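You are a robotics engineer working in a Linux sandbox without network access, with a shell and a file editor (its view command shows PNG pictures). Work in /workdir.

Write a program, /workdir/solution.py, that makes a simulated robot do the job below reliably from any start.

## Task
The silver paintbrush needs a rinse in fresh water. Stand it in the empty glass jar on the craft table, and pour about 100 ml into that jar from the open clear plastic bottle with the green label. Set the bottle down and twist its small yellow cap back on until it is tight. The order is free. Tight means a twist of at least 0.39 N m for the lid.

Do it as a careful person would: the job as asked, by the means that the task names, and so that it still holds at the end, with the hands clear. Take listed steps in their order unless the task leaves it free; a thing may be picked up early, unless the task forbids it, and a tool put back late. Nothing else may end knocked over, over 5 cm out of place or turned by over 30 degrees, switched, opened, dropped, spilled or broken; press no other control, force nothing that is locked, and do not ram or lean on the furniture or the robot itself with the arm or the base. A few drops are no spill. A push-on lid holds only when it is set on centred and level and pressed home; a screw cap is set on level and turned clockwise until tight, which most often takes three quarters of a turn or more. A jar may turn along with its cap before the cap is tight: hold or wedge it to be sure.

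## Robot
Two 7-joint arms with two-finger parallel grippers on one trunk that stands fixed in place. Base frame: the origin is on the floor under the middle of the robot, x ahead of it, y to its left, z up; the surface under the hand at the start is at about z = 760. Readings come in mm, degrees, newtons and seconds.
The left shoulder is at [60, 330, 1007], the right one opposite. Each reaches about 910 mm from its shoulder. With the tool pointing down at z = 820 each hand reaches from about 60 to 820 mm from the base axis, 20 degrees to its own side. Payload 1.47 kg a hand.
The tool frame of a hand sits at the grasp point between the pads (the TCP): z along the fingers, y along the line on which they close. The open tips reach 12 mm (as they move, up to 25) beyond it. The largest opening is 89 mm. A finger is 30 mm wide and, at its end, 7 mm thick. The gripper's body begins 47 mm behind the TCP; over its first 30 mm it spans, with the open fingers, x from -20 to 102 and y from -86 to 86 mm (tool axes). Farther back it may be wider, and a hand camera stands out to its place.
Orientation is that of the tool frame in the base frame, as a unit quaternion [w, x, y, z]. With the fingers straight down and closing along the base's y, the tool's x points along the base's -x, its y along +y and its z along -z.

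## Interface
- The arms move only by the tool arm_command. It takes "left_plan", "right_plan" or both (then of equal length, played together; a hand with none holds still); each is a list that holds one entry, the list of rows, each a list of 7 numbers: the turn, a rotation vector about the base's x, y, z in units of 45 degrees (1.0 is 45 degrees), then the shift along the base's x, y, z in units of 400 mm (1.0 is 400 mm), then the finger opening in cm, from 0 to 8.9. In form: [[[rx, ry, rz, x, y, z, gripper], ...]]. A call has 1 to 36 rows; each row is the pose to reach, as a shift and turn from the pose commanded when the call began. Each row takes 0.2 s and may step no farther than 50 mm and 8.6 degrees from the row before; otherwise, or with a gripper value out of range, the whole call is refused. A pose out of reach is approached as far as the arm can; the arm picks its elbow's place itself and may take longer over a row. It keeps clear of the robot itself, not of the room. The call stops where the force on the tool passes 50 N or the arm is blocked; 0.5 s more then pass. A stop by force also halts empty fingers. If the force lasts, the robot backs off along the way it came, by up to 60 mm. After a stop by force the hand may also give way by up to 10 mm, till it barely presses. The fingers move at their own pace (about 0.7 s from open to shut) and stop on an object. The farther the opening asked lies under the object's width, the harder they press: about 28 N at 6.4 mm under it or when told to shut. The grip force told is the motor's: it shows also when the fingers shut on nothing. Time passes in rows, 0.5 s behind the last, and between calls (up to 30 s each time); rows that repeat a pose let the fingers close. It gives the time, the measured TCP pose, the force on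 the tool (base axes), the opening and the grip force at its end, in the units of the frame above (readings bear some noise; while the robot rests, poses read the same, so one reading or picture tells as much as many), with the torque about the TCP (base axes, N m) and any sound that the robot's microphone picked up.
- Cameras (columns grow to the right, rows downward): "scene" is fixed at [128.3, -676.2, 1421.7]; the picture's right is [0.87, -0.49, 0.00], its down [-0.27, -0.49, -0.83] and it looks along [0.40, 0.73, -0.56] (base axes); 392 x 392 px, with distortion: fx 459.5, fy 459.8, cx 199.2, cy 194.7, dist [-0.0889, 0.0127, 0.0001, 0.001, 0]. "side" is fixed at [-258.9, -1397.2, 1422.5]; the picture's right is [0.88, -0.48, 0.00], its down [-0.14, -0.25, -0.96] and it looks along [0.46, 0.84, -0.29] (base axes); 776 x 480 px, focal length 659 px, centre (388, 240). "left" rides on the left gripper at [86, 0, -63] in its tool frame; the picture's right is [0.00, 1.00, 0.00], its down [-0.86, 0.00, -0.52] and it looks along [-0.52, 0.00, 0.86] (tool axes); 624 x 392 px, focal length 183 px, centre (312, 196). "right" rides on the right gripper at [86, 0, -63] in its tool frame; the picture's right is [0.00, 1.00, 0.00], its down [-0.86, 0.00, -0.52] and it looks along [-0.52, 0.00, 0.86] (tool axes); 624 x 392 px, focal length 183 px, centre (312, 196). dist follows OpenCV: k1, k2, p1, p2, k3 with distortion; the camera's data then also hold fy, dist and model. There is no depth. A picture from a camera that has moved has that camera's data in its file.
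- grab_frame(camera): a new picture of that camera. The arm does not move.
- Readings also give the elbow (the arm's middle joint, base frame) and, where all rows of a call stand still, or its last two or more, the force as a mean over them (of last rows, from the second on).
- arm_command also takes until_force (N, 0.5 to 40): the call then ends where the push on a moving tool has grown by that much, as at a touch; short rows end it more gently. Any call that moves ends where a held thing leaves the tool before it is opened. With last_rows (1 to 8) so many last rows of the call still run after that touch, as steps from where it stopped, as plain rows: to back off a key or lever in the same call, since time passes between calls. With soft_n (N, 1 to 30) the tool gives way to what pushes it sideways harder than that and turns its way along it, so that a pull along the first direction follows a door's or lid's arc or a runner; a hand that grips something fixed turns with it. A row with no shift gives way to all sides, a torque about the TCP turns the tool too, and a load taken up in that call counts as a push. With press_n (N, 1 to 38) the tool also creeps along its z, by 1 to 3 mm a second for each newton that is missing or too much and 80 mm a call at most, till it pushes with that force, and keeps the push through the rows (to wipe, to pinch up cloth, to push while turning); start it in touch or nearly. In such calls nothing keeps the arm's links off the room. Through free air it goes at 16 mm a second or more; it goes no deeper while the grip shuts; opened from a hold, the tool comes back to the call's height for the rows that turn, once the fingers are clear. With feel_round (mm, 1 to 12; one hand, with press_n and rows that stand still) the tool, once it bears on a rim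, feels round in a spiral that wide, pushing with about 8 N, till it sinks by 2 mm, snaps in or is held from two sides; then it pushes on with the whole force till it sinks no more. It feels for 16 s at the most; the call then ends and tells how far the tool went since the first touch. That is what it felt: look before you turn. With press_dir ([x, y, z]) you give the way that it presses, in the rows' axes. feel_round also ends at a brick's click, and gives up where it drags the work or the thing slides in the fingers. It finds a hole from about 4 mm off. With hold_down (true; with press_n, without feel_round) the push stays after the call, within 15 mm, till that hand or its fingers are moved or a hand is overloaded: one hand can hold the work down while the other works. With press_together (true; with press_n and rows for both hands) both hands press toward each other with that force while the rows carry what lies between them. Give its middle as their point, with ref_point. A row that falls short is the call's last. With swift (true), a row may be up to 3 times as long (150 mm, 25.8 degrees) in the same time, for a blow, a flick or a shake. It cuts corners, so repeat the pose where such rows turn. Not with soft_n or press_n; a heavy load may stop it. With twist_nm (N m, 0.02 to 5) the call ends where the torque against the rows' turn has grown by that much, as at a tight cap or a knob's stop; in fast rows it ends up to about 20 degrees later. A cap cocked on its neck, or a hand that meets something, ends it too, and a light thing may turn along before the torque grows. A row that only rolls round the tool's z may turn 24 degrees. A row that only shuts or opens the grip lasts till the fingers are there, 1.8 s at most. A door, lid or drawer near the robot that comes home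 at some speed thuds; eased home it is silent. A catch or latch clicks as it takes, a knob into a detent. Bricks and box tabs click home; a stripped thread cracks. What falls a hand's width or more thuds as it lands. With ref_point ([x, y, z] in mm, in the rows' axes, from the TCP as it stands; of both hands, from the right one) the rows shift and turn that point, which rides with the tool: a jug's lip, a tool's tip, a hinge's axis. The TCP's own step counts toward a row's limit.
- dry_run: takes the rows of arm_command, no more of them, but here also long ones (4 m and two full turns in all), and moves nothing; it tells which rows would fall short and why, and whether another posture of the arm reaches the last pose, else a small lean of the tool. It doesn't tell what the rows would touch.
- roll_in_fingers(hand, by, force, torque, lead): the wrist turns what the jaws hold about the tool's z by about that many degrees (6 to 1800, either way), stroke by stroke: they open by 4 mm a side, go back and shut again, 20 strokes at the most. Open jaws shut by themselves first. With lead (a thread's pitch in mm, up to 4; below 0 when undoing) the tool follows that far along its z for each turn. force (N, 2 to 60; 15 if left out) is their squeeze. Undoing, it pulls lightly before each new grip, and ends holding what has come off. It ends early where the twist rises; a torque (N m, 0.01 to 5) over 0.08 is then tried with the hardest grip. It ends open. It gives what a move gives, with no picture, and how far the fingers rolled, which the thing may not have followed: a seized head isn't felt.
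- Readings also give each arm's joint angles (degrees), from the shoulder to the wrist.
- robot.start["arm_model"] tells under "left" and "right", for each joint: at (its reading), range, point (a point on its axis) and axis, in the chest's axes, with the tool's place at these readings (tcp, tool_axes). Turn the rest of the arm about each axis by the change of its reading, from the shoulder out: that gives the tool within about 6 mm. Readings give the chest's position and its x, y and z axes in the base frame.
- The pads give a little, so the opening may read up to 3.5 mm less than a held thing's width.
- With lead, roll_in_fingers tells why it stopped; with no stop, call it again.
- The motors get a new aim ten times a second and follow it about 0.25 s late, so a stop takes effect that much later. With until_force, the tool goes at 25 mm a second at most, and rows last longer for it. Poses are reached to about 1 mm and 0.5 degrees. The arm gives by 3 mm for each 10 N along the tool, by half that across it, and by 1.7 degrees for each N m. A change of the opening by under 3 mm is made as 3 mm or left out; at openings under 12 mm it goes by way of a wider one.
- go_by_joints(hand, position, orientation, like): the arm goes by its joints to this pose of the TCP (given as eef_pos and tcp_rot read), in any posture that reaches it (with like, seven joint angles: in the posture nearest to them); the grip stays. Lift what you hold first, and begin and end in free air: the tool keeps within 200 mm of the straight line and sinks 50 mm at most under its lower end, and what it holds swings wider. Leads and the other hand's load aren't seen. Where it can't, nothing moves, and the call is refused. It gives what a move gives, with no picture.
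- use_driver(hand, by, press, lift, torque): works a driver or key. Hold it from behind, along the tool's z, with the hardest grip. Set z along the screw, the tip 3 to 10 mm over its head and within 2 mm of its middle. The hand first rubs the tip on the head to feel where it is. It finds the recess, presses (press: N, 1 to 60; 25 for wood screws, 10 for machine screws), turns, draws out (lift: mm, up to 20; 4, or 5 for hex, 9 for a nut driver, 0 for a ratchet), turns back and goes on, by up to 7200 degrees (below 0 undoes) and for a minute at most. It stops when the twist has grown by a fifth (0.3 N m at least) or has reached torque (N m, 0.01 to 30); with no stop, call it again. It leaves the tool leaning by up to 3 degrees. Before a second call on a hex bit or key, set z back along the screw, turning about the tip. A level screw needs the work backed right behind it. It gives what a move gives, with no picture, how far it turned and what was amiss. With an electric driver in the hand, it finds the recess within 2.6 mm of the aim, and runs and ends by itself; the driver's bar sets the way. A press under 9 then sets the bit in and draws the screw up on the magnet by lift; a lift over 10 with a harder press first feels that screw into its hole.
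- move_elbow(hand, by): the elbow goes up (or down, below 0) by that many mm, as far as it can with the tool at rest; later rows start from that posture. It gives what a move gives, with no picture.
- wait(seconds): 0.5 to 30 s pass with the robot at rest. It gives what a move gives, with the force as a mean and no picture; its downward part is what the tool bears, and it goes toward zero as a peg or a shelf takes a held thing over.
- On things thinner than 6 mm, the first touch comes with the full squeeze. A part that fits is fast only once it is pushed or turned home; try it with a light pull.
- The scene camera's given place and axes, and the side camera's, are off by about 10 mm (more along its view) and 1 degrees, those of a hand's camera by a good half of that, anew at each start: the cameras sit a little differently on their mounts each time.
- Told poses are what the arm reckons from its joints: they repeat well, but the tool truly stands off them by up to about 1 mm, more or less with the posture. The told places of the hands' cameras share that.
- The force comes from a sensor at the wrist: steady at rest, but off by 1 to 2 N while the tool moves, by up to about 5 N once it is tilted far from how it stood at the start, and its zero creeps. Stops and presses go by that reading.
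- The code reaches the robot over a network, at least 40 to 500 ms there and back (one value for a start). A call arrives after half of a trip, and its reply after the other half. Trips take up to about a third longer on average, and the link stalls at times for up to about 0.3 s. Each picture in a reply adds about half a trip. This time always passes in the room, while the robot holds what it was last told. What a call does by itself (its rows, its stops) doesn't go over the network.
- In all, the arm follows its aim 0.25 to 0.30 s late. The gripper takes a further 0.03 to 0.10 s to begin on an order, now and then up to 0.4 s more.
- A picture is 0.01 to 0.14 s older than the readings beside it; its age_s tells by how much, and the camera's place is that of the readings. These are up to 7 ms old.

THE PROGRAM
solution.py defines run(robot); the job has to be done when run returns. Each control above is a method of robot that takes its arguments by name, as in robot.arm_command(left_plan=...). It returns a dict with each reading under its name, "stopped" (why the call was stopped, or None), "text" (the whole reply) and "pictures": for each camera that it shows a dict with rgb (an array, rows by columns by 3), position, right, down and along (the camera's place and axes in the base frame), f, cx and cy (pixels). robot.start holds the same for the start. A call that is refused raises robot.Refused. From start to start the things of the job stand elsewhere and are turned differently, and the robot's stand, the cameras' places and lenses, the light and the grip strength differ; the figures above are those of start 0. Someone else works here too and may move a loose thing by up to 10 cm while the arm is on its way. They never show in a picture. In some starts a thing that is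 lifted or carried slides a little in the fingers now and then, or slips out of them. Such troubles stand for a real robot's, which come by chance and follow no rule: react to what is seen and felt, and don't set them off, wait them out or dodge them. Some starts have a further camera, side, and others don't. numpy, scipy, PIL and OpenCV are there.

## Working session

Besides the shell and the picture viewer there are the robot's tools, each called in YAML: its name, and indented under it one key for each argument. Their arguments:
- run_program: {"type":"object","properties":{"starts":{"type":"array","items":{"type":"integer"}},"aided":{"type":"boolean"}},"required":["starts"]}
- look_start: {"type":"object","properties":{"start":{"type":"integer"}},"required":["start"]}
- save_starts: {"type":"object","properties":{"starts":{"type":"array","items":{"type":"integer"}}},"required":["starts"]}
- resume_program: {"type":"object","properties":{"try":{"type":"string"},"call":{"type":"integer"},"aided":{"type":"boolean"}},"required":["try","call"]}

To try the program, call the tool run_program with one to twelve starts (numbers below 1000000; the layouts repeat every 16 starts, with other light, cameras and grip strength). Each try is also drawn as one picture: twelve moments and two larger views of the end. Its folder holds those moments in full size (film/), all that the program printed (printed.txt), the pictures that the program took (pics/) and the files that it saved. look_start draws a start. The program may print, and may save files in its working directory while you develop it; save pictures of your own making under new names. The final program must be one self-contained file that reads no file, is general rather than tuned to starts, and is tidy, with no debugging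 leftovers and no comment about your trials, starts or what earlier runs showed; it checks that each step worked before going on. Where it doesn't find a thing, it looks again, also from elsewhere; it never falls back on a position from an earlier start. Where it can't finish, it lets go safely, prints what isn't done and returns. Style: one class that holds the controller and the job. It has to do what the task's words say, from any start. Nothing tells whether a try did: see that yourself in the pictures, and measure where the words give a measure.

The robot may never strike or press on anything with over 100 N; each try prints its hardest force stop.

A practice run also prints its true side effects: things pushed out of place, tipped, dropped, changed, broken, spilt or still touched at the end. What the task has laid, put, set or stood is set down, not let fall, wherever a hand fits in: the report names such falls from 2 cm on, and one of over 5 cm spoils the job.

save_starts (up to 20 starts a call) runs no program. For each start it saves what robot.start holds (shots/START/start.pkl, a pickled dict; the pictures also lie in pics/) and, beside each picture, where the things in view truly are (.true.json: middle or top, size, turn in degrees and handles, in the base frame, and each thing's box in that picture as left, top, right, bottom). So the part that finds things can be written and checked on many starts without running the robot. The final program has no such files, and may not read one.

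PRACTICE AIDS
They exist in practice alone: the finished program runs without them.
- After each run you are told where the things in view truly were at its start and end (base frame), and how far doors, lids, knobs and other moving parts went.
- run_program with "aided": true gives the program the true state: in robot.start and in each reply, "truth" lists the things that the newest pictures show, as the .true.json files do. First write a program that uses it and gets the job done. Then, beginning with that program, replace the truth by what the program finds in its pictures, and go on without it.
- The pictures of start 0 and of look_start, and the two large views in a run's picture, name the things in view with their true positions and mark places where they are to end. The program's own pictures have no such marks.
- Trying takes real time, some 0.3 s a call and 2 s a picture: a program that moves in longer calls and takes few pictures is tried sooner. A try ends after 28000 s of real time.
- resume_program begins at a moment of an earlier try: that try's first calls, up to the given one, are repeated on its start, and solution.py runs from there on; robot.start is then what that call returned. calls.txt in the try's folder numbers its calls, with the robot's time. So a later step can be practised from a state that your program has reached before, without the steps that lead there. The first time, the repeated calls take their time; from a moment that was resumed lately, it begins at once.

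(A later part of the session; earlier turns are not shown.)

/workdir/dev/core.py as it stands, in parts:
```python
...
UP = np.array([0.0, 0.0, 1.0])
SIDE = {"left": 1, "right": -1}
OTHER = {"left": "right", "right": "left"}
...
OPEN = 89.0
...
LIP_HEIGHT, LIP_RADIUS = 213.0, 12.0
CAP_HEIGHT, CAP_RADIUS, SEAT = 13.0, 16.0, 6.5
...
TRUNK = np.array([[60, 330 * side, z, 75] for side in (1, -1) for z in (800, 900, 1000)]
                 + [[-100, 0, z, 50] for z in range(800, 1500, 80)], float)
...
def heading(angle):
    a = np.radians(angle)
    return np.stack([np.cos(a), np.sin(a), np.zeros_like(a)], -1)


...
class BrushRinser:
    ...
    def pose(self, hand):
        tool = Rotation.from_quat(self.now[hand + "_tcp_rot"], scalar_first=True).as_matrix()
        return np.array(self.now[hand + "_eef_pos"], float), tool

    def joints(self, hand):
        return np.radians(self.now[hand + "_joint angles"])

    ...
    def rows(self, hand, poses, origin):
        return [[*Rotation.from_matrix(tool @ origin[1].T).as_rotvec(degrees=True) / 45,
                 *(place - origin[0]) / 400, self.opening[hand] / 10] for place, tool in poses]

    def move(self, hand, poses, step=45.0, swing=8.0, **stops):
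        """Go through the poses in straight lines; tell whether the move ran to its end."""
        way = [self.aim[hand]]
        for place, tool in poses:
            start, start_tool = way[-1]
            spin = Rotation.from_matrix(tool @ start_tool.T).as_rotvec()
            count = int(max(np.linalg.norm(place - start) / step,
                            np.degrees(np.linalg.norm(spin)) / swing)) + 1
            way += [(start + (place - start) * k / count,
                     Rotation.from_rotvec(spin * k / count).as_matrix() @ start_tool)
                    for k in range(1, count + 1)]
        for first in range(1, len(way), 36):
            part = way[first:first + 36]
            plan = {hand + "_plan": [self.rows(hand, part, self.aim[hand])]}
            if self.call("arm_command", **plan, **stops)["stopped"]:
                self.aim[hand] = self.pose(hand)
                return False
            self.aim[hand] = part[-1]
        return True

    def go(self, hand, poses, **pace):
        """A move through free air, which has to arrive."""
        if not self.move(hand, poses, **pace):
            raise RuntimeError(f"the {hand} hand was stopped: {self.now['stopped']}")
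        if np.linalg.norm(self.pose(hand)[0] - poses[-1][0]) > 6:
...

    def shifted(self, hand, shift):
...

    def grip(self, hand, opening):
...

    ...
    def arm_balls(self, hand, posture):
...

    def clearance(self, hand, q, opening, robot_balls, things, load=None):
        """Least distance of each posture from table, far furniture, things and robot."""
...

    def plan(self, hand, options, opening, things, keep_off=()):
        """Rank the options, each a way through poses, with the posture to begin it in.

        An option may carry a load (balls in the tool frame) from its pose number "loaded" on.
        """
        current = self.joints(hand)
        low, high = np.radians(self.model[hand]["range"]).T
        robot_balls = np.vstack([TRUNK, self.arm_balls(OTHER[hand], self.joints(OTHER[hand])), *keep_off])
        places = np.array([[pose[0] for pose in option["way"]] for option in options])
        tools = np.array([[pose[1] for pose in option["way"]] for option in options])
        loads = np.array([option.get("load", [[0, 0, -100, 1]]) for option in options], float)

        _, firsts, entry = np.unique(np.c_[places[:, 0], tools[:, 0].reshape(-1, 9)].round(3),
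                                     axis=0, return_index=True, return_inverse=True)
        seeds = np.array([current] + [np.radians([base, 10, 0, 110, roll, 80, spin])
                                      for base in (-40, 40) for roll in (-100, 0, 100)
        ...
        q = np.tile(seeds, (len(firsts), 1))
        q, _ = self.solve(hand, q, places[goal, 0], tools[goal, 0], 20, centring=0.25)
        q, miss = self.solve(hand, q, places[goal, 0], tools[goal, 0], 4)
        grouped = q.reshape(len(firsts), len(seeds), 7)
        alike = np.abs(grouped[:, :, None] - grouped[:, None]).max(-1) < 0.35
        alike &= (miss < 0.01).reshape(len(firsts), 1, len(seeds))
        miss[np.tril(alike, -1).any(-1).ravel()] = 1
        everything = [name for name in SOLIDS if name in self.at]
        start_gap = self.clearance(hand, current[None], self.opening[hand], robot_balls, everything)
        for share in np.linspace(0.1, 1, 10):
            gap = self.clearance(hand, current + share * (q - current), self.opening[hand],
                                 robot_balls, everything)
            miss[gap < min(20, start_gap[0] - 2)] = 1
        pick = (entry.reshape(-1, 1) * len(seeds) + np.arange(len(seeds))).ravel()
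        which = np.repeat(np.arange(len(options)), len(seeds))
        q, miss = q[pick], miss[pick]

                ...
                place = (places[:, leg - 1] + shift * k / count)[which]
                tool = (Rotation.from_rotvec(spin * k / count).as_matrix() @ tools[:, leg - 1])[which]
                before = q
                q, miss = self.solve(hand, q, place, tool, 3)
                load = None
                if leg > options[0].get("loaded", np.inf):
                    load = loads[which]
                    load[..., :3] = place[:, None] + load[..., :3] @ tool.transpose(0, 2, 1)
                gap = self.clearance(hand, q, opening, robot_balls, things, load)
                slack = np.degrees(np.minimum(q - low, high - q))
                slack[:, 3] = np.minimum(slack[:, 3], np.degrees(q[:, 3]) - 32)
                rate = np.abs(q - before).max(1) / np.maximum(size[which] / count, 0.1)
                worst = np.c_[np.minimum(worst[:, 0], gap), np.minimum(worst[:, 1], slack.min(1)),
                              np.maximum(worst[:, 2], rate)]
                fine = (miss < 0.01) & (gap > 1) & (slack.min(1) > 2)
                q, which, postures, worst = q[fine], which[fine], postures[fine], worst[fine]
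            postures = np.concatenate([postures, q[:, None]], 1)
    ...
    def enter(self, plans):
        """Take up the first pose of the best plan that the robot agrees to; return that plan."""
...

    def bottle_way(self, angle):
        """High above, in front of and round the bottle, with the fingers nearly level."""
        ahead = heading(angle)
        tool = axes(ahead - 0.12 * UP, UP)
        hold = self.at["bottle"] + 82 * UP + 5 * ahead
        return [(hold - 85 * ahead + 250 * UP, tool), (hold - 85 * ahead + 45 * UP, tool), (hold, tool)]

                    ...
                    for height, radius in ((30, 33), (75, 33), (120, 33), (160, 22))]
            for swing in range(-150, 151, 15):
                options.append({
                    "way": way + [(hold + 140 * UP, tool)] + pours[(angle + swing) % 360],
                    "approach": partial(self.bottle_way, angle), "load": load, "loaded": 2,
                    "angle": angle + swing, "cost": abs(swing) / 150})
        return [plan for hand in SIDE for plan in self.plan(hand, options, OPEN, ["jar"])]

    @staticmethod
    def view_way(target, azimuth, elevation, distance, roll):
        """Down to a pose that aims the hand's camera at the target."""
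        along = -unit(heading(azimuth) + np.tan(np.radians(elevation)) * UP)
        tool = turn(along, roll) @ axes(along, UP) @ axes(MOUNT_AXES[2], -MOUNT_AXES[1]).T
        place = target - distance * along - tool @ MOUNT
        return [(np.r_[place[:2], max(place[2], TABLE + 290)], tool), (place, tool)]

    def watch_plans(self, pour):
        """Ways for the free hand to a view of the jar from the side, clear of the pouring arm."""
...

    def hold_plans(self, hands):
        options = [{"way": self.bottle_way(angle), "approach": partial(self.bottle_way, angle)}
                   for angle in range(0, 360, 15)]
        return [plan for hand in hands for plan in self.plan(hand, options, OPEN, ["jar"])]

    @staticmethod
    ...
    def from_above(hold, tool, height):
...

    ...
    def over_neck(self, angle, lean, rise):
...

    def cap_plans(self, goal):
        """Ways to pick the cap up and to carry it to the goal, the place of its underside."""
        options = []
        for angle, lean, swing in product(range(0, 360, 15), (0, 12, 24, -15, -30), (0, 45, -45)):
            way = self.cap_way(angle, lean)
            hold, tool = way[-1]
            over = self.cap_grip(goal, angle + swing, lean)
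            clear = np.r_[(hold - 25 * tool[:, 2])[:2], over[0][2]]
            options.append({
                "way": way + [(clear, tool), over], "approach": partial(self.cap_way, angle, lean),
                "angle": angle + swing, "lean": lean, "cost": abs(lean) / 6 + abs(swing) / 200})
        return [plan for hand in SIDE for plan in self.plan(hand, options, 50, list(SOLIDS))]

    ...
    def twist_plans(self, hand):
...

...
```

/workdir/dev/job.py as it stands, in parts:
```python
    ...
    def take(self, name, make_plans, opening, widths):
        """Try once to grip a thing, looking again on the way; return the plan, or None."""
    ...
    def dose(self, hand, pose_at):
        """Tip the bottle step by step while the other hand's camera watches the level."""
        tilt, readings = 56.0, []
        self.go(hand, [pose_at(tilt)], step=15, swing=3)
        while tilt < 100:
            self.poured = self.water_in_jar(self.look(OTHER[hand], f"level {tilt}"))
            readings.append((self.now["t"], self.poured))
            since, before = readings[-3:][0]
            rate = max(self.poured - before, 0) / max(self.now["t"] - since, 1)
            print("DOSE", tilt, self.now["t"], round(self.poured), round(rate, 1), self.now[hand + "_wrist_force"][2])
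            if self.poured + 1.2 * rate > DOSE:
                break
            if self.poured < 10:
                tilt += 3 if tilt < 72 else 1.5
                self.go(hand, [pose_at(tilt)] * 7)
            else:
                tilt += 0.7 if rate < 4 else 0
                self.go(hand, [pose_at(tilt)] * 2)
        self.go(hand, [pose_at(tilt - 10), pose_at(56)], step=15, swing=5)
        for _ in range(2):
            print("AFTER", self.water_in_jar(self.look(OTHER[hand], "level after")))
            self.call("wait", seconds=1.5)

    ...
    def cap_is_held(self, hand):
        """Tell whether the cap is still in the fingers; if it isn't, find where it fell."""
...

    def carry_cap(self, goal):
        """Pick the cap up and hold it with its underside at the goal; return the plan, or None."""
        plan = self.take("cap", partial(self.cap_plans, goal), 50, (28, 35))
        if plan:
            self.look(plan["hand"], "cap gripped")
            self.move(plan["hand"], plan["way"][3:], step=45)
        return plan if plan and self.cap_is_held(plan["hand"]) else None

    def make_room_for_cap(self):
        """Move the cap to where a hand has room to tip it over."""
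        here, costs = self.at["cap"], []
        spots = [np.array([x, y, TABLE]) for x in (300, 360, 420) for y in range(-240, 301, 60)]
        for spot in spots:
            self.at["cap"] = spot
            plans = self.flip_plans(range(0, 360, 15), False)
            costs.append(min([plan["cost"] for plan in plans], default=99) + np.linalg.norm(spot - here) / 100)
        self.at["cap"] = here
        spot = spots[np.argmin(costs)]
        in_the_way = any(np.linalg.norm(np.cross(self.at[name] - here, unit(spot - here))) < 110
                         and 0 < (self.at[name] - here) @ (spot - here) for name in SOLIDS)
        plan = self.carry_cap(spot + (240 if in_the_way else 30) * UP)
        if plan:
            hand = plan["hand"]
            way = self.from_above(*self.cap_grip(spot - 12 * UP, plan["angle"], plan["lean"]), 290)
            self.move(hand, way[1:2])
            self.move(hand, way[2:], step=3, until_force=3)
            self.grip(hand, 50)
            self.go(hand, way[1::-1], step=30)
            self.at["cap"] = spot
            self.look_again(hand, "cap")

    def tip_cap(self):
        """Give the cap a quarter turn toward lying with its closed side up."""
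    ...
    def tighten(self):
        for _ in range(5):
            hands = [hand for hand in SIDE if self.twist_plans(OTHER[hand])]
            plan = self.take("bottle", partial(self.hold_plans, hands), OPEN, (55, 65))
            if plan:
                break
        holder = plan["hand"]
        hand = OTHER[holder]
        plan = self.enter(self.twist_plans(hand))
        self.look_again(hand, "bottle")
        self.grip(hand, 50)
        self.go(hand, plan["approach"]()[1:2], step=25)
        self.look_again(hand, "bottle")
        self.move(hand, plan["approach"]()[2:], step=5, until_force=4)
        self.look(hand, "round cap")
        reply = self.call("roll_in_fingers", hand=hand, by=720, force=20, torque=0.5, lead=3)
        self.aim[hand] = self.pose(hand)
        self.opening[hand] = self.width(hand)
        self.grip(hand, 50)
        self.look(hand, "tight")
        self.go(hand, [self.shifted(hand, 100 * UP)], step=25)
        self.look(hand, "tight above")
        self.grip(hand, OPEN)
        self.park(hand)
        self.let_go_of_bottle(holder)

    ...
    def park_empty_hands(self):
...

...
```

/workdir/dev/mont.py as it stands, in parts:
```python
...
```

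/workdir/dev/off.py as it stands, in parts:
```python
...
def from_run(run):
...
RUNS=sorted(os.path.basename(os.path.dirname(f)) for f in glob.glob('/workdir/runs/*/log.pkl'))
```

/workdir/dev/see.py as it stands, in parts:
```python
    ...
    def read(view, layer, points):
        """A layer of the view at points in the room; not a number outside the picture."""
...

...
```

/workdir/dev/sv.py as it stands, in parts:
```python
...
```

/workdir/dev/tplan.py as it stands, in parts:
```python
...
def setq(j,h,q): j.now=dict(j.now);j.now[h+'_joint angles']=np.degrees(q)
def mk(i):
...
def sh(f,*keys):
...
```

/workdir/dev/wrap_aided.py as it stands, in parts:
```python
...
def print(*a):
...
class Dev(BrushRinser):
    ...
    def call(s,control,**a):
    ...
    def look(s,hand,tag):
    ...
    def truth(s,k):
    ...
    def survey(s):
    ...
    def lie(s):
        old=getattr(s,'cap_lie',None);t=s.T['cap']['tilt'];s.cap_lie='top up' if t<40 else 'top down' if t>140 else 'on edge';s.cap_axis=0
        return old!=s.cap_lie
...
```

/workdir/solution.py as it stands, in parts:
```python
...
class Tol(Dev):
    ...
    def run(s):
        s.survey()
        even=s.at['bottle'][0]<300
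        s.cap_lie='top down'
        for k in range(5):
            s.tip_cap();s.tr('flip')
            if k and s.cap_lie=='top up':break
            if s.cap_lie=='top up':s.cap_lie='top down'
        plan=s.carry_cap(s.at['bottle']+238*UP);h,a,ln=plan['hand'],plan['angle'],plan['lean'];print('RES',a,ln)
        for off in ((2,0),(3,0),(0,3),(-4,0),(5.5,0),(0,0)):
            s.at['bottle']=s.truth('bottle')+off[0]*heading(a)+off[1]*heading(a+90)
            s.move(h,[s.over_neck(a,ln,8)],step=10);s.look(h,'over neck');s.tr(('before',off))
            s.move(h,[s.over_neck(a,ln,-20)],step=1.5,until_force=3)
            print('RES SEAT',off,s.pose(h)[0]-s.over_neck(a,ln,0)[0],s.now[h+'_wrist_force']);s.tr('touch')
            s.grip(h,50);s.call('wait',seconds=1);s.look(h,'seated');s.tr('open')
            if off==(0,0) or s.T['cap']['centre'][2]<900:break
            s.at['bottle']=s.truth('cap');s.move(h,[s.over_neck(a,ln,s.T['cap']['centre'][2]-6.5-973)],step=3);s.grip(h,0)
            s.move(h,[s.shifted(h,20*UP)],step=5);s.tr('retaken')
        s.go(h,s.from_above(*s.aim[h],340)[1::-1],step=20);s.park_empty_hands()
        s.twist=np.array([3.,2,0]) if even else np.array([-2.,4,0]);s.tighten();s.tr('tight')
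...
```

```bash
cd /workdir/dev
python - <<'E'
s=open('core.py').read()
s=s.replace('''    def hold_plans(self, hands):
        options = [{"way": self.bottle_way(angle), "approach": partial(self.bottle_way, angle)}
                   for angle in range(0, 360, 15)]
        return [plan for hand in hands for plan in self.plan(hand, options, OPEN, ["jar"])]
''','''    def hold_plans(self):
        """Ways to hold the bottle that leave the other hand room to bring the cap."""
        options = [{"way": self.bottle_way(angle), "approach": partial(self.bottle_way, angle)}
                   for angle in range(0, 360, 15)]
        plans = []
        for hand in SIDE:
            for bring in self.cap_plans(self.at["bottle"] + (LIP_HEIGHT + 40) * UP, [OTHER[hand]])[:40:8]:
                keep_off = [self.arm_balls(OTHER[hand], posture) for posture in bring["postures"]]
                plans += [dict(plan, cost=plan["cost"] + bring["cost"])
                          for plan in self.plan(hand, options, OPEN, ["jar"], keep_off, from_leg=2)]
        return plans
''')
s=s.replace("def cap_plans(self, goal):","def cap_plans(self, goal, hands):")
s=s.replace('''"cost": abs(lean) / 6 + abs(swing) / 200})
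        return [plan for hand in SIDE for''','''"cost": abs(lean) / 6 + abs(swing) / 200})
        return [plan for hand in hands for''')
s=s.replace("things, keep_off=()):","things, keep_off=(), from_leg=0):")
s=s.replace("robot_balls = np.vstack([TRUNK, self.arm_balls(OTHER[hand], self.joints(OTHER[hand])), *keep_off])","present = np.vstack([TRUNK, self.arm_balls(OTHER[hand], self.joints(OTHER[hand]))])\n        future = np.vstack([present, *keep_off])")
s=s.replace("self.opening[hand], robot_balls, everything)","self.opening[hand], present, everything)")
s=s.replace("                                 robot_balls, everything)","                                 present if from_leg else future, everything)")
s=s.replace("gap = self.clearance(hand, q, opening, robot_balls, things, load)","gap = self.clearance(hand, q, opening, future if leg >= from_leg else present, things, load)")
open('core.py','w').write(s)
E
cat > th.py <<'E'
from tplan import *
import sys
for i in range(int(sys.argv[1]),16,2):
    j=mk(i);t=time.time();P=sorted(j.hold_plans(),key=lambda p:p['cost']);t=time.time()-t
    if not P:print(i,'NONE');continue
    p=P[0];h=p['hand'];setq(j,h,p['postures'][-1]);j.opening[h]=60
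    C=j.cap_plans(j.at['bottle']+253*UP,[OTHER[h]])
    print(i,j.at['bottle'][:2],h,len(P),round(p['cost'],1),round(t,1),'CAP',sh(lambda:C,'angle','lean'),end=' ')
    if C:setq(j,OTHER[h],C[0]['postures'][-1]);print('TW',sh(lambda:j.twist_plans(OTHER[h])))
E
python th.py 0 > a.txt & python th.py 1 > b.txt; wait; sort -n a.txt b.txt
```

```text
0 [421. -47.] right 65 2.0 4.4 CAP l n=762 c=0.9 [195, 0] w=[41. 35.  2.] 0.0s TW l n=85 c=0.6 [] w=[28. 24.  1.] 0.1s
1 [497. -54.] right 96 1.9 4.3 CAP l n=700 c=0.9 [195, 0] w=[41. 33.  2.] 0.0s TW l n=75 c=0.8 [] w=[28. 38.  2.] 0.1s
2 [332. 218.] left 25 6.9 3.8 CAP r n=417 c=3.1 [375, 0] w=[15. 33.  1.] 0.0s TW r n=69 c=1.0 [] w=[28. 26.  3.] 0.1s
3 [ 221. -104.] right 108 1.6 4.3 CAP l n=868 c=0.8 [195, 0] w=[41. 35.  1.] 0.0s TW l n=72 c=0.5 [] w=[28. 66.  1.] 0.1s
4 [379. -12.] right 50 5.2 3.7 CAP l n=288 c=4.3 [120, 12] w=[16. 17.  1.] 0.0s TW l n=92 c=0.6 [] w=[33. 24.  1.] 0.1s
5 [231.  78.] left 17 5.2 4.2 CAP r n=760 c=0.9 [120, 0] w=[30. 59.  1.] 0.0s TW r n=82 c=0.5 [] w=[28. 62.  1.] 0.1s
6 [263.  13.] left 6 5.9 4.0 CAP r n=475 c=3.3 [60, 12] w=[32. 51.  2.] 0.0s TW r n=87 c=0.6 [] w=[28. 53.  1.] 0.2s
7 [424. -17.] right 66 1.6 4.0 CAP l n=755 c=0.8 [180, 0] w=[41. 25.  1.] 0.0s TW l n=86 c=0.7 [] w=[28. 63.  1.] 0.1s
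8 [396. 290.] left 58 5.2 4.0 CAP r n=231 c=4.0 [75, -15] w=[40. 24.  2.] 0.0s TW NONE
9 [555. -40.] left 101 2.3 4.4 CAP r n=557 c=1.1 [135, 0] w=[27. 46.  1.] 0.0s TW r n=72 c=0.6 [] w=[28. 41.  2.] 0.1s
10 [241. -31.] right 97 1.5 4.1 CAP l n=894 c=0.6 [135, 0] w=[41. 26.  1.] 0.0s TW l n=90 c=0.5 [] w=[28. 26.  1.] 0.1s
11 [550. -83.] left 118 3.4 4.0 CAP r n=375 c=1.3 [75, 0] w=[24. 51.  1.] 0.0s TW r n=79 c=0.5 [] w=[39. 50.  2.] 0.1s
12 [521. -70.] right 50 3.2 4.2 CAP l n=580 c=1.1 [210, 0] w=[41. 33.  2.] 0.0s TW l n=70 c=1.0 [] w=[28. 26.  2.] 0.1s
13 [298. -31.] right 59 3.2 4.3 CAP l n=809 c=0.8 [180, 0] w=[30. 32.  1.] 0.0s TW l n=75 c=0.5 [] w=[28. 36.  1.] 0.1s
14 [328.   3.] right 92 6.4 3.3 CAP l n=86 c=5.8 [75, 24] w=[24. 30.  2.] 0.0s TW l n=81 c=0.7 [] w=[28. 37.  1.] 0.1s
15 [540. -38.] left 91 3.5 3.9 CAP r n=254 c=1.7 [105, 0] w=[20. 46.  1.] 0.0s TW r n=79 c=0.6 [] w=[28. 46.  2.] 0.1s
```

```bash
cd /workdir/dev; python - <<'E'
s=open('core.py').read()
s=s.replace('''        for hand in SIDE:
            for bring in''','''        for hand in SIDE:
            if not self.twist_plans(OTHER[hand]):
                continue
            for bring in''')
open('core.py','w').write(s)
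s=open('job.py').read()
a=s.index('    def carry_cap');b=s.index('    def make_room_for_cap')
s=s[:a]+'''    def carry_cap(self, goal, hands):
        """Pick the cap up and hold it with its underside at the goal; return the plan, or None."""
        plan = self.take("cap", partial(self.cap_plans, goal, hands), 50, (28, 35))
        if plan:
            self.look(plan["hand"], "cap gripped")
            self.move(plan["hand"], plan["way"][3:], step=45)
        return plan if plan and self.cap_is_held(plan["hand"]) else None

'''+s[b:]
s=s.replace("(240 if in_the_way else 30) * UP)","(240 if in_the_way else 30) * UP, SIDE)")
open('job.py','w').write(s)
E
python th.py 0 | grep -E "^(2|8) "
cat > wrap_tol.py <<'E'

class Tol(Dev):
    fake=False
    def lie(s):
        old=getattr(s,'cap_lie',None);t=s.T['cap']['tilt']
        if s.fake:t=180-t
        s.cap_lie='top up' if t<40 else 'top down' if t>140 else 'on edge';s.cap_axis=0
        return old!=s.cap_lie
    def tr(s,tag):
        c=s.T['cap'];b=s.T['bottle'];print('RES',tag,np.subtract(c['centre'],b['centre']),'tilt',c['tilt'],'bottle',b['centre'],b['tilt'])
    def run(s):
        s.survey()
        even=s.at['bottle'][0]<300
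        for s.fake in (True,False):
            s.lie()
            for k in range(4):
                if s.cap_lie=='top up':break
                s.tip_cap();s.tr('flip')
        s.park_empty_hands()
        if s.cap_lie!='top up':return
        hold=s.take('bottle',s.hold_plans,OPEN,(55,65));H=hold['hand'];s.at['bottle']=s.truth('bottle')
        plan=s.carry_cap(s.at['bottle']+253*UP,[OTHER[H]]);h,a,ln=plan['hand'],plan['angle'],plan['lean'];print('RES',a,ln)
        s.look(h,'again bottle')
        for off in ((0,0),(2,0),(-3,0),(0,3),(4,2),(1,1)):
            s.at['bottle']=s.truth('bottle')+off[0]*heading(a)+off[1]*heading(a+90)
            s.move(h,[s.over_neck(a,ln,3)],step=10);s.tr(('before',off))
            r=s.call('arm_command',**{h+'_plan':[s.rows(h,[s.aim[h]]*3,s.aim[h])]},press_n=9,feel_round=6,press_dir=[0,0,-1])
            s.aim[h]=s.pose(h);s.at['bottle']=s.truth('bottle')
            print('RES SEAT',off,s.pose(h)[0]-s.over_neck(a,ln,0)[0],s.now[h+'_wrist_force'],r['t'],r['stopped'],{k:v for k,v in r.items() if not k.startswith(('left','right','chest','t','pic','stopped'))});s.tr('touch')
            s.grip(h,50);s.call('wait',seconds=1);s.look(h,'seated');s.tr('open')
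            if off==(1,1) or s.T['cap']['centre'][2]<900:break
            s.at['bottle']=s.truth('cap');s.move(h,[s.over_neck(a,ln,s.T['cap']['centre'][2]-6.5-973)],step=3);s.grip(h,0)
            s.move(h,[s.shifted(h,20*UP)],step=5);s.tr('retaken')
        s.go(h,s.from_above(*s.aim[h],340)[1::-1],step=20)
        s.twist=np.array([2.,1,0]) if even else np.array([-2.,3,0])
        plan=s.enter(s.twist_plans(h));s.go(h,plan['way'][1:2],step=25);s.look(h,'again bottle');s.move(h,plan['way'][2:],step=5,until_force=4)
        r=s.call("roll_in_fingers", hand=h, by=720, force=20, torque=0.5, lead=3);s.tr('tight');print('RES',r['text'][-900:])
    def twist_way(s,angle):
        return [(p+getattr(s,'twist',0),t) for p,t in super().twist_way(angle)]
def run(robot):
    j=Tol(robot)
    try:j.run()
    except Exception:print(traceback.format_exc())
    pickle.dump(j.log,open('log.pkl','wb'))
E
cat core.py cam.py job.py wrap_aided.py wrap_tol.py > ../solution.py
```

```text
2 [332. 218.] left 25 6.9 3.8 CAP r n=417 c=3.1 [375, 0] w=[15. 33.  1.] 0.0s TW r n=69 c=1.0 [] w=[28. 26.  3.] 0.1s
8 NONE
```

run_program:
  starts: [5,4]
  aided: true

```text
start 5: the program ran to its end; ended at 49 s after 28 calls; force stops 0; side effects: none; picture: runs/014_start5/film.png
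truly, at the start (base frame, mm): round paintbrush middle [626.0, -52.0, 777.0], turned 90.0 degrees; rinse jar top [357.0, -420.0, 765.0], turned -53.0 degrees; water bottle middle [231.0, 78.0, 866.0], turned -74.0 degrees; rinsing jar middle [357.0, -420.0, 810.0], turned -53.0 degrees; lid middle [350.0, 70.0, 766.0], turned -90.0 degrees; rust paint pan middle [544.0, 180.0, 774.0], turned -60.0 degrees; sepia paint pan middle [571.0, 133.0, 774.0], turned -60.0 degrees; ochre paint pan middle [517.0, 228.0, 773.0], turned -60.0 degrees; black paint pan middle [598.0, 85.0, 774.0], turned -60.0 degrees
truly, at the end (base frame, mm): round paintbrush middle [626.0, -52.0, 777.0], turned 90.0 degrees; rinse jar top [357.0, -420.0, 765.0], turned -53.0 degrees; water bottle middle [231.0, 78.0, 866.0], turned -74.0 degrees; rinsing jar middle [357.0, -420.0, 810.0], turned -53.0 degrees; lid middle [349.0, 69.0, 766.0], turned 102.0 degrees; sepia paint pan middle [571.0, 133.0, 774.0], turned -60.0 degrees; rust paint pan middle [544.0, 180.0, 774.0], turned -60.0 degrees; black paint pan middle [598.0, 85.0, 774.0], turned -60.0 degrees; balloon card middle [596.0, -38.0, 760.0], turned -90.0 degrees; ochre paint pan middle [517.0, 228.0, 773.0], turned -60.0 degrees; white paint pan middle [626.0, 37.0, 774.0], turned -60.0 degrees; navy paint pan middle [608.0, 153.0, 774.0], turned -60.0 degrees; violet paint pan middle [581.0, 201.0, 774.0], turned -60.0 degrees; indigo paint pan middle [635.0, 106.0, 774.0], turned -60.0 degrees; cobalt paint pan middle [554.0, 249.0, 773.0], turned -60.0 degrees; watercolour box middle [623.0, 162.0, 770.0], turned -60.0 degrees
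Traceback (most recent call last):
  File "solution.py", line 938, in run
    try:j.run()
        ~~~~~^^
  File "solution.py", line 914, in run
    s.tip_cap();s.tr('flip')
    ~~~~~~~~~^^
  File "solution.py", line 733, in tip_cap
    self.go(hand, self.from_above(*self.aim[hand], 270)[1::-1], step=25)
    ~~~~~~~^^^^^^^^^^^^^^^^^^^^^^^^^^^^^^^^^^^^^^^^^^^^^^^^^^^^^^^^^^^^^
  File "solution.py", line 154, in go
    raise RuntimeError(f"the {hand} hand fell short")
RuntimeError: the left hand fell short

start 4: the program ran to its end; ended at 316 s after 137 calls; force stops 0; side effects: water bottle is still touched; picture: runs/014_start4/film.png
truly, at the start (base frame, mm): round paintbrush middle [676.0, -52.0, 777.0], turned 90.0 degrees; rinse jar top [306.0, -317.0, 765.0], turned 71.0 degrees; water bottle middle [379.0, -12.0, 866.0], turned -51.0 degrees; rinsing jar middle [306.0, -317.0, 810.0], turned 71.0 degrees; lid middle [400.0, 70.0, 766.0], turned -90.0 degrees; sepia paint pan middle [621.0, 133.0, 774.0], turned -60.0 degrees; rust paint pan middle [594.0, 180.0, 774.0], turned -60.0 degrees; black paint pan middle [648.0, 85.0, 774.0], turned -60.0 degrees; ochre paint pan middle [567.0, 228.0, 773.0], turned -60.0 degrees
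truly, at the end (base frame, mm): round paintbrush middle [676.0, -52.0, 777.0], turned 90.0 degrees; rinse jar top [306.0, -317.0, 765.0], turned 71.0 degrees; water bottle middle [378.0, -11.0, 867.0], turned -44.0 degrees; rinsing jar middle [306.0, -317.0, 810.0], turned 71.0 degrees; lid middle [379.0, -11.0, 973.0], turned -19.0 degrees; balloon card middle [646.0, -38.0, 760.0], turned -90.0 degrees; sepia paint pan middle [621.0, 133.0, 774.0], turned -60.0 degrees; black paint pan middle [648.0, 85.0, 774.0], turned -60.0 degrees; rust paint pan middle [594.0, 180.0, 774.0], turned -60.0 degrees; white paint pan middle [676.0, 37.0, 774.0], turned -60.0 degrees; ochre paint pan middle [567.0, 228.0, 773.0], turned -60.0 degrees; navy paint pan middle [658.0, 153.0, 774.0], turned -60.0 degrees; indigo paint pan middle [685.0, 106.0, 774.0], turned -60.0 degrees; violet paint pan middle [631.0, 201.0, 774.0], turned -60.0 degrees; watercolour box middle [673.0, 162.0, 770.0], turned -60.0 degrees; purple paint pan middle [712.0, 58.0, 774.0], turned -60.0 degrees
Traceback (most recent call last):
  File "solution.py", line 938, in run
    try:j.run()
        ~~~~~^^
  File "solution.py", line 930, in run
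    s.go(h,s.from_above(*s.aim[h],340)[1::-1],step=20)
    ~~~~^^^^^^^^^^^^^^^^^^^^^^^^^^^^^^^^^^^^^^^^^^^^^^
  File "solution.py", line 154, in go
    raise RuntimeError(f"the {hand} hand fell short")
RuntimeError: the left hand fell short
```

```bash
cd /workdir/dev; for s in 5 4; do echo == $s; grep -E "^RES|^Trace|Error|rol [lr]" ../runs/014_start$s/out.txt | cut -c1-420; done
```

```text
== 5
Traceback (most recent call last):
RuntimeError: the left hand fell short
== 4
RES flip [ -20.  134. -100.] tilt 0 bottle [379.0, -12.0, 866.0] 0
RES flip [   4.  118. -100.] tilt 180 bottle [379.0, -12.0, 866.0] 0
RES flip [   5.  118. -100.] tilt 0 bottle [379.0, -12.0, 866.0] 0
RES 210 0
RES ('before', (0, 0)) [  0.   0. 115.] tilt 0 bottle [379.0, -11.0, 867.0] 0
RES SEAT (0, 0) [ 0.2 -2.1 -6.6] [1.6, 4.9, 7.5] 174.3 None {}
RES touch [  1.  -2. 106.] tilt 1 bottle [379.0, -14.0, 867.0] 1
RES open [  1.  -1. 106.] tilt 1 bottle [380.0, -12.0, 867.0] 1
RES retaken [  1.  -3. 106.] tilt 1 bottle [379.0, -9.0, 874.0] 1
RES ('before', (2, 0)) [  1.  -2. 106.] tilt 1 bottle [377.0, -9.0, 871.0] 1
RES SEAT (2, 0) [ -3.5  -4.4 -10.3] [2.8, 7.5, 6.9] 201.3 None {}
RES touch [  0.  -2. 106.] tilt 1 bottle [379.0, -15.0, 867.0] 2
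RES open [  0.  -1. 106.] tilt 1 bottle [379.0, -11.0, 867.0] 1
RES retaken [  0.  -2. 106.] tilt 1 bottle [378.0, -8.0, 875.0] 1
RES ('before', (-3, 0)) [  0.  -1. 107.] tilt 0 bottle [379.0, -8.0, 871.0] 0
RES SEAT (-3, 0) [ -2.9  -3.6 -13.4] [-4.9, 2.7, 8.9] 228.6 None {}
RES touch [  2.  -1. 106.] tilt 1 bottle [381.0, -12.0, 867.0] 1
RES open [  0.   0. 106.] tilt 0 bottle [379.0, -11.0, 867.0] 0
RES retaken [  0.   0. 106.] tilt 0 bottle [377.0, -7.0, 873.0] 0
RES ('before', (0, 3)) [ -1.   0. 107.] tilt 0 bottle [378.0, -8.0, 869.0] 1
RES SEAT (0, 3) [  0.8  -0.9 -16. ] [0.4, 6.2, 6.2] 255.2 None {}
RES touch [  0.  -1. 106.] tilt 0 bottle [379.0, -13.0, 867.0] 1
RES open [  1.   0. 106.] tilt 0 bottle [378.0, -11.0, 867.0] 0
RES retaken [  0.  -1. 106.] tilt 1 bottle [379.0, -9.0, 875.0] 1
RES ('before', (4, 2)) [  0.  -1. 106.] tilt 0 bottle [378.0, -11.0, 871.0] 1
RES SEAT (4, 2) [-1.2 -1.6 -9.7] [-8.0, 1.7, 7.7] 282.8 None {}
RES touch [  3.   0. 106.] tilt 1 bottle [383.0, -13.0, 867.0] 1
RES open [  1.   0. 106.] tilt 0 bottle [378.0, -11.0, 867.0] 0
RES retaken [ -1.   0. 106.] tilt 0 bottle [378.0, -8.0, 875.0] 0
RES ('before', (1, 1)) [ -1.   1. 106.] tilt 1 bottle [378.0, -9.0, 872.0] 1
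RES SEAT (1, 1) [  1.7   0.3 -16.1] [2.3, 6.7, 7.3] 309.4 None {}
RES touch [ -1.  -1. 106.] tilt 1 bottle [379.0, -14.0, 867.0] 1
RES open [  1.   0. 106.] tilt 0 bottle [378.0, -11.0, 867.0] 0
Traceback (most recent call last):
RuntimeError: the left hand fell short
```

```bash
cd /workdir/dev; sed -n 11,50p ../runs/014_start5/out.txt | cut -c1-170 | sed "s/\['head pan.*//"; echo; grep -n -A22 "RES 210" ../runs/014_start4/out.txt | cut -c1-200; grep -B6 Traceback ../runs/014_start4/out.txt | cut -c1-200; grep -n "feel" ../runs/014_start4/calls.txt | head -2 | cut -c1-600
```

```text
7 go_ l 8.5 [374.4, 162.1, 1030.2] F [0.3, 0.3, 0.2] w 88.9  
8 dry_run every row is in reach
   LOOK 4 left again cap
10 arm l 11.2 [374.5, 161.8, 1029.9] F [-0.1, 0.5, 0.1] w 50.2  
11 arm l 13.4 [363.2, 118.4, 813.2] F [-0.2, -0.1, -0.1] w 50.2  
   LOOK 5 left again cap
13 arm l 16.4 [353.7, 82.3, 787.9] F [-0.1, 0.3, 0.0] w 50.2  
14 arm l 17.6 [353.6, 82.3, 788.1] F [-0.2, 0.3, 0.1] w 31.5  
15 arm l 21.7 [345.0, 50.7, 806.4] F [-0.2, -0.1, -0.1] w 31.5  
      T cap [350.0, 70.0, 791.0] yaw -36.0 tilt 84
16 arm l 24.1 [344.7, 48.8, 792.0] F [-0.4, -0.3, -0.2] w 31.5  
      T cap [350.0, 70.0, 779.0] yaw -16.0 tilt 90
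17 arm l 25.3 [344.5, 49.0, 791.6] F [-0.3, 0.0, -0.1] w 49.8  
      T cap [356.0, 68.0, 776.0] yaw 165.0 tilt 90
   LOOK 6 left tipped
19 arm l 27.4 [344.9, 49.1, 826.5] F [-0.3, 0.1, -0.4] w 49.8  
20 arm l 31.2 [364.2, 122.6, 822.9] F [0.1, 0.3, -0.1] w 49.8  
   LOOK 7 left on edge
22 arm l 35.4 [354.2, 87.0, 787.5] F [-0.1, 0.1, 0.0] w 49.8  
23 arm l 37.2 [354.4, 87.2, 787.6] F [0.1, 0.2, 0.0] w 31.2  
      T cap [349.0, 68.0, 777.0] yaw 165.0 tilt 91
24 arm l 41.4 [347.4, 60.1, 810.9] F [0.0, 0.0, -0.3] w 31.2  
      T cap [350.0, 69.0, 790.0] yaw 103.0 tilt 175
25 arm l 44.4 [346.9, 58.3, 789.6] F [0.2, -0.4, 0.0] w 31.2  
      T cap [350.0, 69.0, 770.0] yaw 103.0 tilt 177
26 arm l 45.6 [347.0, 58.3, 789.7] F [0.0, -0.3, -0.1] w 50.5  
      T cap [349.0, 69.0, 766.0] yaw 102.0 tilt 180
   LOOK 8 left tipped
28 arm l 48.7 [335.9, 13.8, 974.5] F [-0.4, -0.2, -0.4] w 50.5  
Traceback (most recent call last):
  File "solution.py", line 938, in run
    try:j.run()
        ~~~~~^^
  File "solution.py", line 914, in run
    s.tip_cap();s.tr('flip')
    ~~~~~~~~~^^
  File "solution.py", line 733, in tip_cap
    self.go(hand, self.from_above(*self.aim[hand], 270)[1::-1], step=25)
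    ~~~~~~~^^^^^^^^^^^^^^^^^^^^^^^^^^^^^^^^^^^^^^^^^^^^^^^^^^^^^^^^^^^^^
  File "solution.py", line 154, in go

112:RES 210 0
113-   LOOK 26 left again bottle
114-92 arm l 156.4 [379.0, -11.0, 1002.5] F [-0.2, -0.4, 0.0] w 31.2   
115-      T cap [379.0, -11.0, 982.0] yaw -18.0 tilt 0
116-RES ('before', (0, 0)) [  0.   0. 115.] tilt 0 bottle [379.0, -11.0, 867.0] 0
117-93 arm l 174.3 [379.2, -16.1, 993.2] F [1.6, 4.9, 7.5] w 31.2  ['the left tool went since the first touch: [0.2, -5.1, 0.2]'] 
118-      T bottle [379.0, -14.0, 867.0] yaw -48.0 tilt 1
119-      T cap [380.0, -16.0, 973.0] yaw -19.0 tilt 1
120-RES SEAT (0, 0) [ 0.2 -2.1 -6.6] [1.6, 4.9, 7.5] 174.3 None {}
121-RES touch [  1.  -2. 106.] tilt 1 bottle [379.0, -14.0, 867.0] 1
122-94 arm l 176.4 [379.6, -15.0, 993.3] F [-0.3, -0.3, 0.4] w 50.4   
123-      T bottle [380.0, -12.0, 867.0] yaw -48.0 tilt 1
124-      T cap [381.0, -13.0, 973.0] yaw -19.0 tilt 1
125-   LOOK 27 left seated
126-RES open [  1.  -1. 106.] tilt 1 bottle [380.0, -12.0, 867.0] 1
127-97 arm l 179.6 [377.8, -15.4, 988.7] F [-0.4, -0.4, 0.3] w 50.4   
128-98 arm l 180.8 [377.8, -15.3, 989.6] F [-0.7, 0.4, 0.4] w 31.2   
129-99 arm l 182.5 [376.9, -13.6, 996.8] F [1.0, 0.0, -24.9] w 31.2   
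130-      T bottle [379.0, -9.0, 874.0] yaw -48.0 tilt 1
131-      T cap [380.0, -12.0, 980.0] yaw -19.0 tilt 1
132-RES retaken [  1.  -3. 106.] tilt 1 bottle [379.0, -9.0, 874.0] 1
133-100 arm l 183.6 [374.3, -12.4, 993.2] F [2.7, -1.0, -15.3] w 31.2   
134-      T bottle [377.0, -9.0, 871.0] yaw -48.0 tilt 1
134 arm l 311.7 [380.9, -12.3, 984.1] F [0.0, -0.8, 0.2] w 49.9   
      T bottle [378.0, -11.0, 867.0] yaw -44.0 tilt 0
      T cap [378.0, -11.0, 973.0] yaw -19.0 tilt 0
   LOOK 32 left seated
RES open [  1.   0. 106.] tilt 0 bottle [378.0, -11.0, 867.0] 0
137 arm l 315.8 [375.1, -16.7, 1092.8] F [0.1, -1.0, -0.1] w 49.9   
Traceback (most recent call last):
```

```bash
cd /workdir/dev
python - <<'E'
s=open('core.py').read()
a=s.index('    def hold_plans');b=s.index('    @staticmethod\n    def leaning')
s=s[:a]+'''    def hold_plans(self, hand):
        approaches = [partial(self.bottle_way, angle, back)
                      for angle, back in product(range(0, 360, 15), (85, 125, 170))]
        return self.plan(hand, [{"way": way(), "approach": way} for way in approaches], OPEN, ["jar"])

'''+s[b:]
s=s.replace("def bottle_way(self, angle):","def bottle_way(self, angle, back=85):")
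s=s.replace("[(hold - 85 * ahead + 250 * UP, tool), (hold - 85 * ahead + 45 * UP, tool), (hold, tool)]","[(hold - back * ahead + 250 * UP, tool), (hold - 85 * ahead + 45 * UP, tool), (hold, tool)]")
s=s.replace("things, keep_off=(), from_leg=0):","things, keep_off=()):")
s=s.replace("present = np.vstack([TRUNK, self.arm_balls(OTHER[hand], self.joints(OTHER[hand]))])\n        future = np.vstack([present, *keep_off])","robot_balls = np.vstack([TRUNK, self.arm_balls(OTHER[hand], self.joints(OTHER[hand])), *keep_off])")
s=s.replace("self.opening[hand], present, everything)","self.opening[hand], robot_balls, everything)")
s=s.replace("present if from_leg else future, everything)","robot_balls, everything)")
s=s.replace("future if leg >= from_leg else present, things, load)","robot_balls, things, load)")
open('core.py','w').write(s)
E
cat > th.py <<'E'
from tplan import *
import sys
for i in range(int(sys.argv[1]),16,2):
    j=mk(i);hands=[h for h in SIDE if j.twist_plans(h)]
    C=sorted(j.cap_plans(j.at['bottle']+253*UP,hands),key=lambda p:p['cost']);h=C[0]['hand'];setq(j,h,C[0]['postures'][-1]);j.opening[h]=31
    P=j.hold_plans(OTHER[h])
    print(i,j.at['bottle'][:2],hands,'CAP',sh(lambda:C,'angle','lean'),'HOLD',sh(lambda:P),P and P[0]['approach'].args,end=' ')
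    if P:setq(j,OTHER[h],P[0]['postures'][-1]);j.opening[OTHER[h]]=60;print('TW',sh(lambda:j.twist_plans(h)))
    else:print()
E
python th.py 0 > a.txt & python th.py 1 > b.txt; wait; sort -n a.txt b.txt
```

```text
0 [421. -47.] ['left', 'right'] CAP r n=1625 c=0.8 [180, 0] w=[41. 34.  1.] 0.0s HOLD l n=31 c=0.8 [] w=[60. 33.  1.] 0.0s (255, 170) TW r n=94 c=0.6 [] w=[28. 65.  1.] 0.1s
1 [497. -54.] ['left', 'right'] CAP r n=1490 c=0.9 [165, 0] w=[41. 33.  1.] 0.0s HOLD l n=27 c=0.8 [] w=[35. 29.  1.] 0.0s (255, 170) TW r n=76 c=0.6 [] w=[28. 59.  1.] 0.1s
2 [332. 218.] ['left', 'right'] CAP l n=856 c=2.6 [330, 0] w=[15. 29.  1.] 0.0s HOLD r n=6 c=0.9 [] w=[43. 34.  1.] 0.0s (135, 170) TW l n=71 c=0.4 [] w=[33. 36.  1.] 0.1s
3 [ 221. -104.] ['left', 'right'] CAP l n=1816 c=0.8 [195, 0] w=[41. 35.  1.] 0.0s HOLD r n=15 c=0.8 [] w=[29. 40.  1.] 0.0s (165, 85) TW l n=72 c=0.5 [] w=[28. 66.  1.] 0.1s
4 [379. -12.] ['left', 'right'] CAP l n=602 c=4.3 [120, 12] w=[16. 17.  1.] 0.0s HOLD r n=25 c=0.8 [] w=[44. 35.  1.] 0.0s (120, 170) TW l n=92 c=0.6 [] w=[33. 24.  1.] 0.1s
5 [231.  78.] ['left', 'right'] CAP l n=1578 c=0.8 [120, 0] w=[33. 20.  1.] 0.0s HOLD r n=26 c=0.9 [] w=[60. 29.  1.] 0.0s (135, 170) TW l n=77 c=0.4 [] w=[33. 32.  1.] 0.1s
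6 [263.  13.] ['left', 'right'] CAP l n=1284 c=1.6 [165, 0] w=[20. 20.  1.] 0.0s HOLD r n=24 c=0.8 [] w=[60. 40.  1.] 0.0s (135, 170) TW l n=75 c=0.5 [] w=[28. 42.  1.] 0.1s
7 [424. -17.] ['left', 'right'] CAP l n=1387 c=0.8 [180, 0] w=[41. 25.  1.] 0.0s HOLD r n=8 c=0.8 [] w=[40. 35.  1.] 0.0s (120, 125) TW l n=86 c=0.7 [] w=[28. 63.  1.] 0.1s
8 [396. 290.] ['left'] CAP l n=794 c=0.9 [180, 0] w=[30. 29.  2.] 0.0s HOLD r n=22 c=0.9 [] w=[54. 41.  1.] 0.0s (120, 170) TW l n=77 c=0.6 [] w=[28. 28.  1.] 0.1s
9 [555. -40.] ['left', 'right'] CAP r n=1235 c=0.9 [165, 0] w=[42. 27.  1.] 0.0s HOLD l n=25 c=1.2 [] w=[23. 24.  1.] 0.0s (270, 170) TW r n=58 c=0.7 [] w=[28. 41.  2.] 0.1s
10 [241. -31.] ['left', 'right'] CAP l n=1561 c=0.6 [135, 0] w=[41. 26.  1.] 0.0s HOLD r n=14 c=0.8 [] w=[30. 39.  1.] 0.0s (150, 85) TW l n=90 c=0.5 [] w=[28. 26.  1.] 0.1s
11 [550. -83.] ['right'] CAP r n=479 c=1.2 [75, 0] w=[25. 51.  1.] 0.0s HOLD l n=12 c=1.0 [] w=[26. 31.  1.] 0.0s (270, 170) TW r n=76 c=0.5 [] w=[33. 50.  2.] 0.1s
12 [521. -70.] ['left', 'right'] CAP r n=1221 c=1.0 [165, 0] w=[41. 28.  1.] 0.0s HOLD l n=23 c=0.9 [] w=[39. 29.  1.] 0.0s (270, 170) TW r n=61 c=0.6 [] w=[28. 55.  1.] 0.1s
13 [298. -31.] ['left', 'right'] CAP l n=1629 c=0.7 [135, 0] w=[41. 25.  1.] 0.0s HOLD r n=16 c=0.9 [] w=[36. 36.  1.] 0.0s (150, 85) TW l n=92 c=0.5 [] w=[33. 32.  1.] 0.1s
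14 [328.   3.] ['left', 'right'] CAP l n=309 c=5.4 [60, 24] w=[28. 37.  1.] 0.0s HOLD r n=32 c=0.8 [] w=[51. 38.  1.] 0.0s (135, 125) TW l n=81 c=0.7 [] w=[28. 58.  1.] 0.1s
15 [540. -38.] ['left', 'right'] CAP r n=575 c=1.7 [105, 0] w=[20. 46.  1.] 0.0s HOLD l n=9 c=0.9 [] w=[28. 23.  1.] 0.0s (270, 170) TW r n=76 c=0.5 [] w=[33. 46.  2.] 0.1s
```

```bash
cd /workdir/dev; python sv.py 8 0.8 009_start0:19:cap:gold 009_start16:26:cap:gold 012_start0:49:cap:gold 012_start5:40:cap:gold 014_start5:5:cap:gold 014_start5:8:cap:gold 014_start5:7:cap:gold  014_start4:26:bottle:yellow:x 012_start0:51:bottle:yellow:x 012_start0:54:bottle:gold:x 012_start0:58:bottle:gold:x 009_start0:5:bottle:yellow:x 009_start11:5:bottle:yellow:x 009_start0:4:bottle:yellow:x 012_start0:61:bottle:gold:x 012_start0:56:bottle:gold:x; python - <<'E'
from off import *
for run in RUNS:
    j,L=from_run(run)
    print(run,[(i,int(l['truth']['cap']['tilt']),int(l['now'][l['cam']+'_eef_pos'][2])) for i,l in enumerate(L) if 'cap' in l['truth'] and l['truth']['cap']['tilt']>60 and l['tag'].endswith(('cap','tipped','edge'))]) if any(l['truth'].get('cap',{}).get('tilt',0)>60 for l in L) else 0
E
```

```text
Traceback (most recent call last):
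  File "<stdin>", line 3, in <module>
  File "/workdir/dev/off.py", line 18, in from_run
    st=dict(L[0]['now'],arm_model=_st['arm_model'],pictures={l['cam']:l['pic'] for l in L[:2]})
            ~~~~^^^^^^^
TypeError: tuple indices must be integers or slices, not str
```

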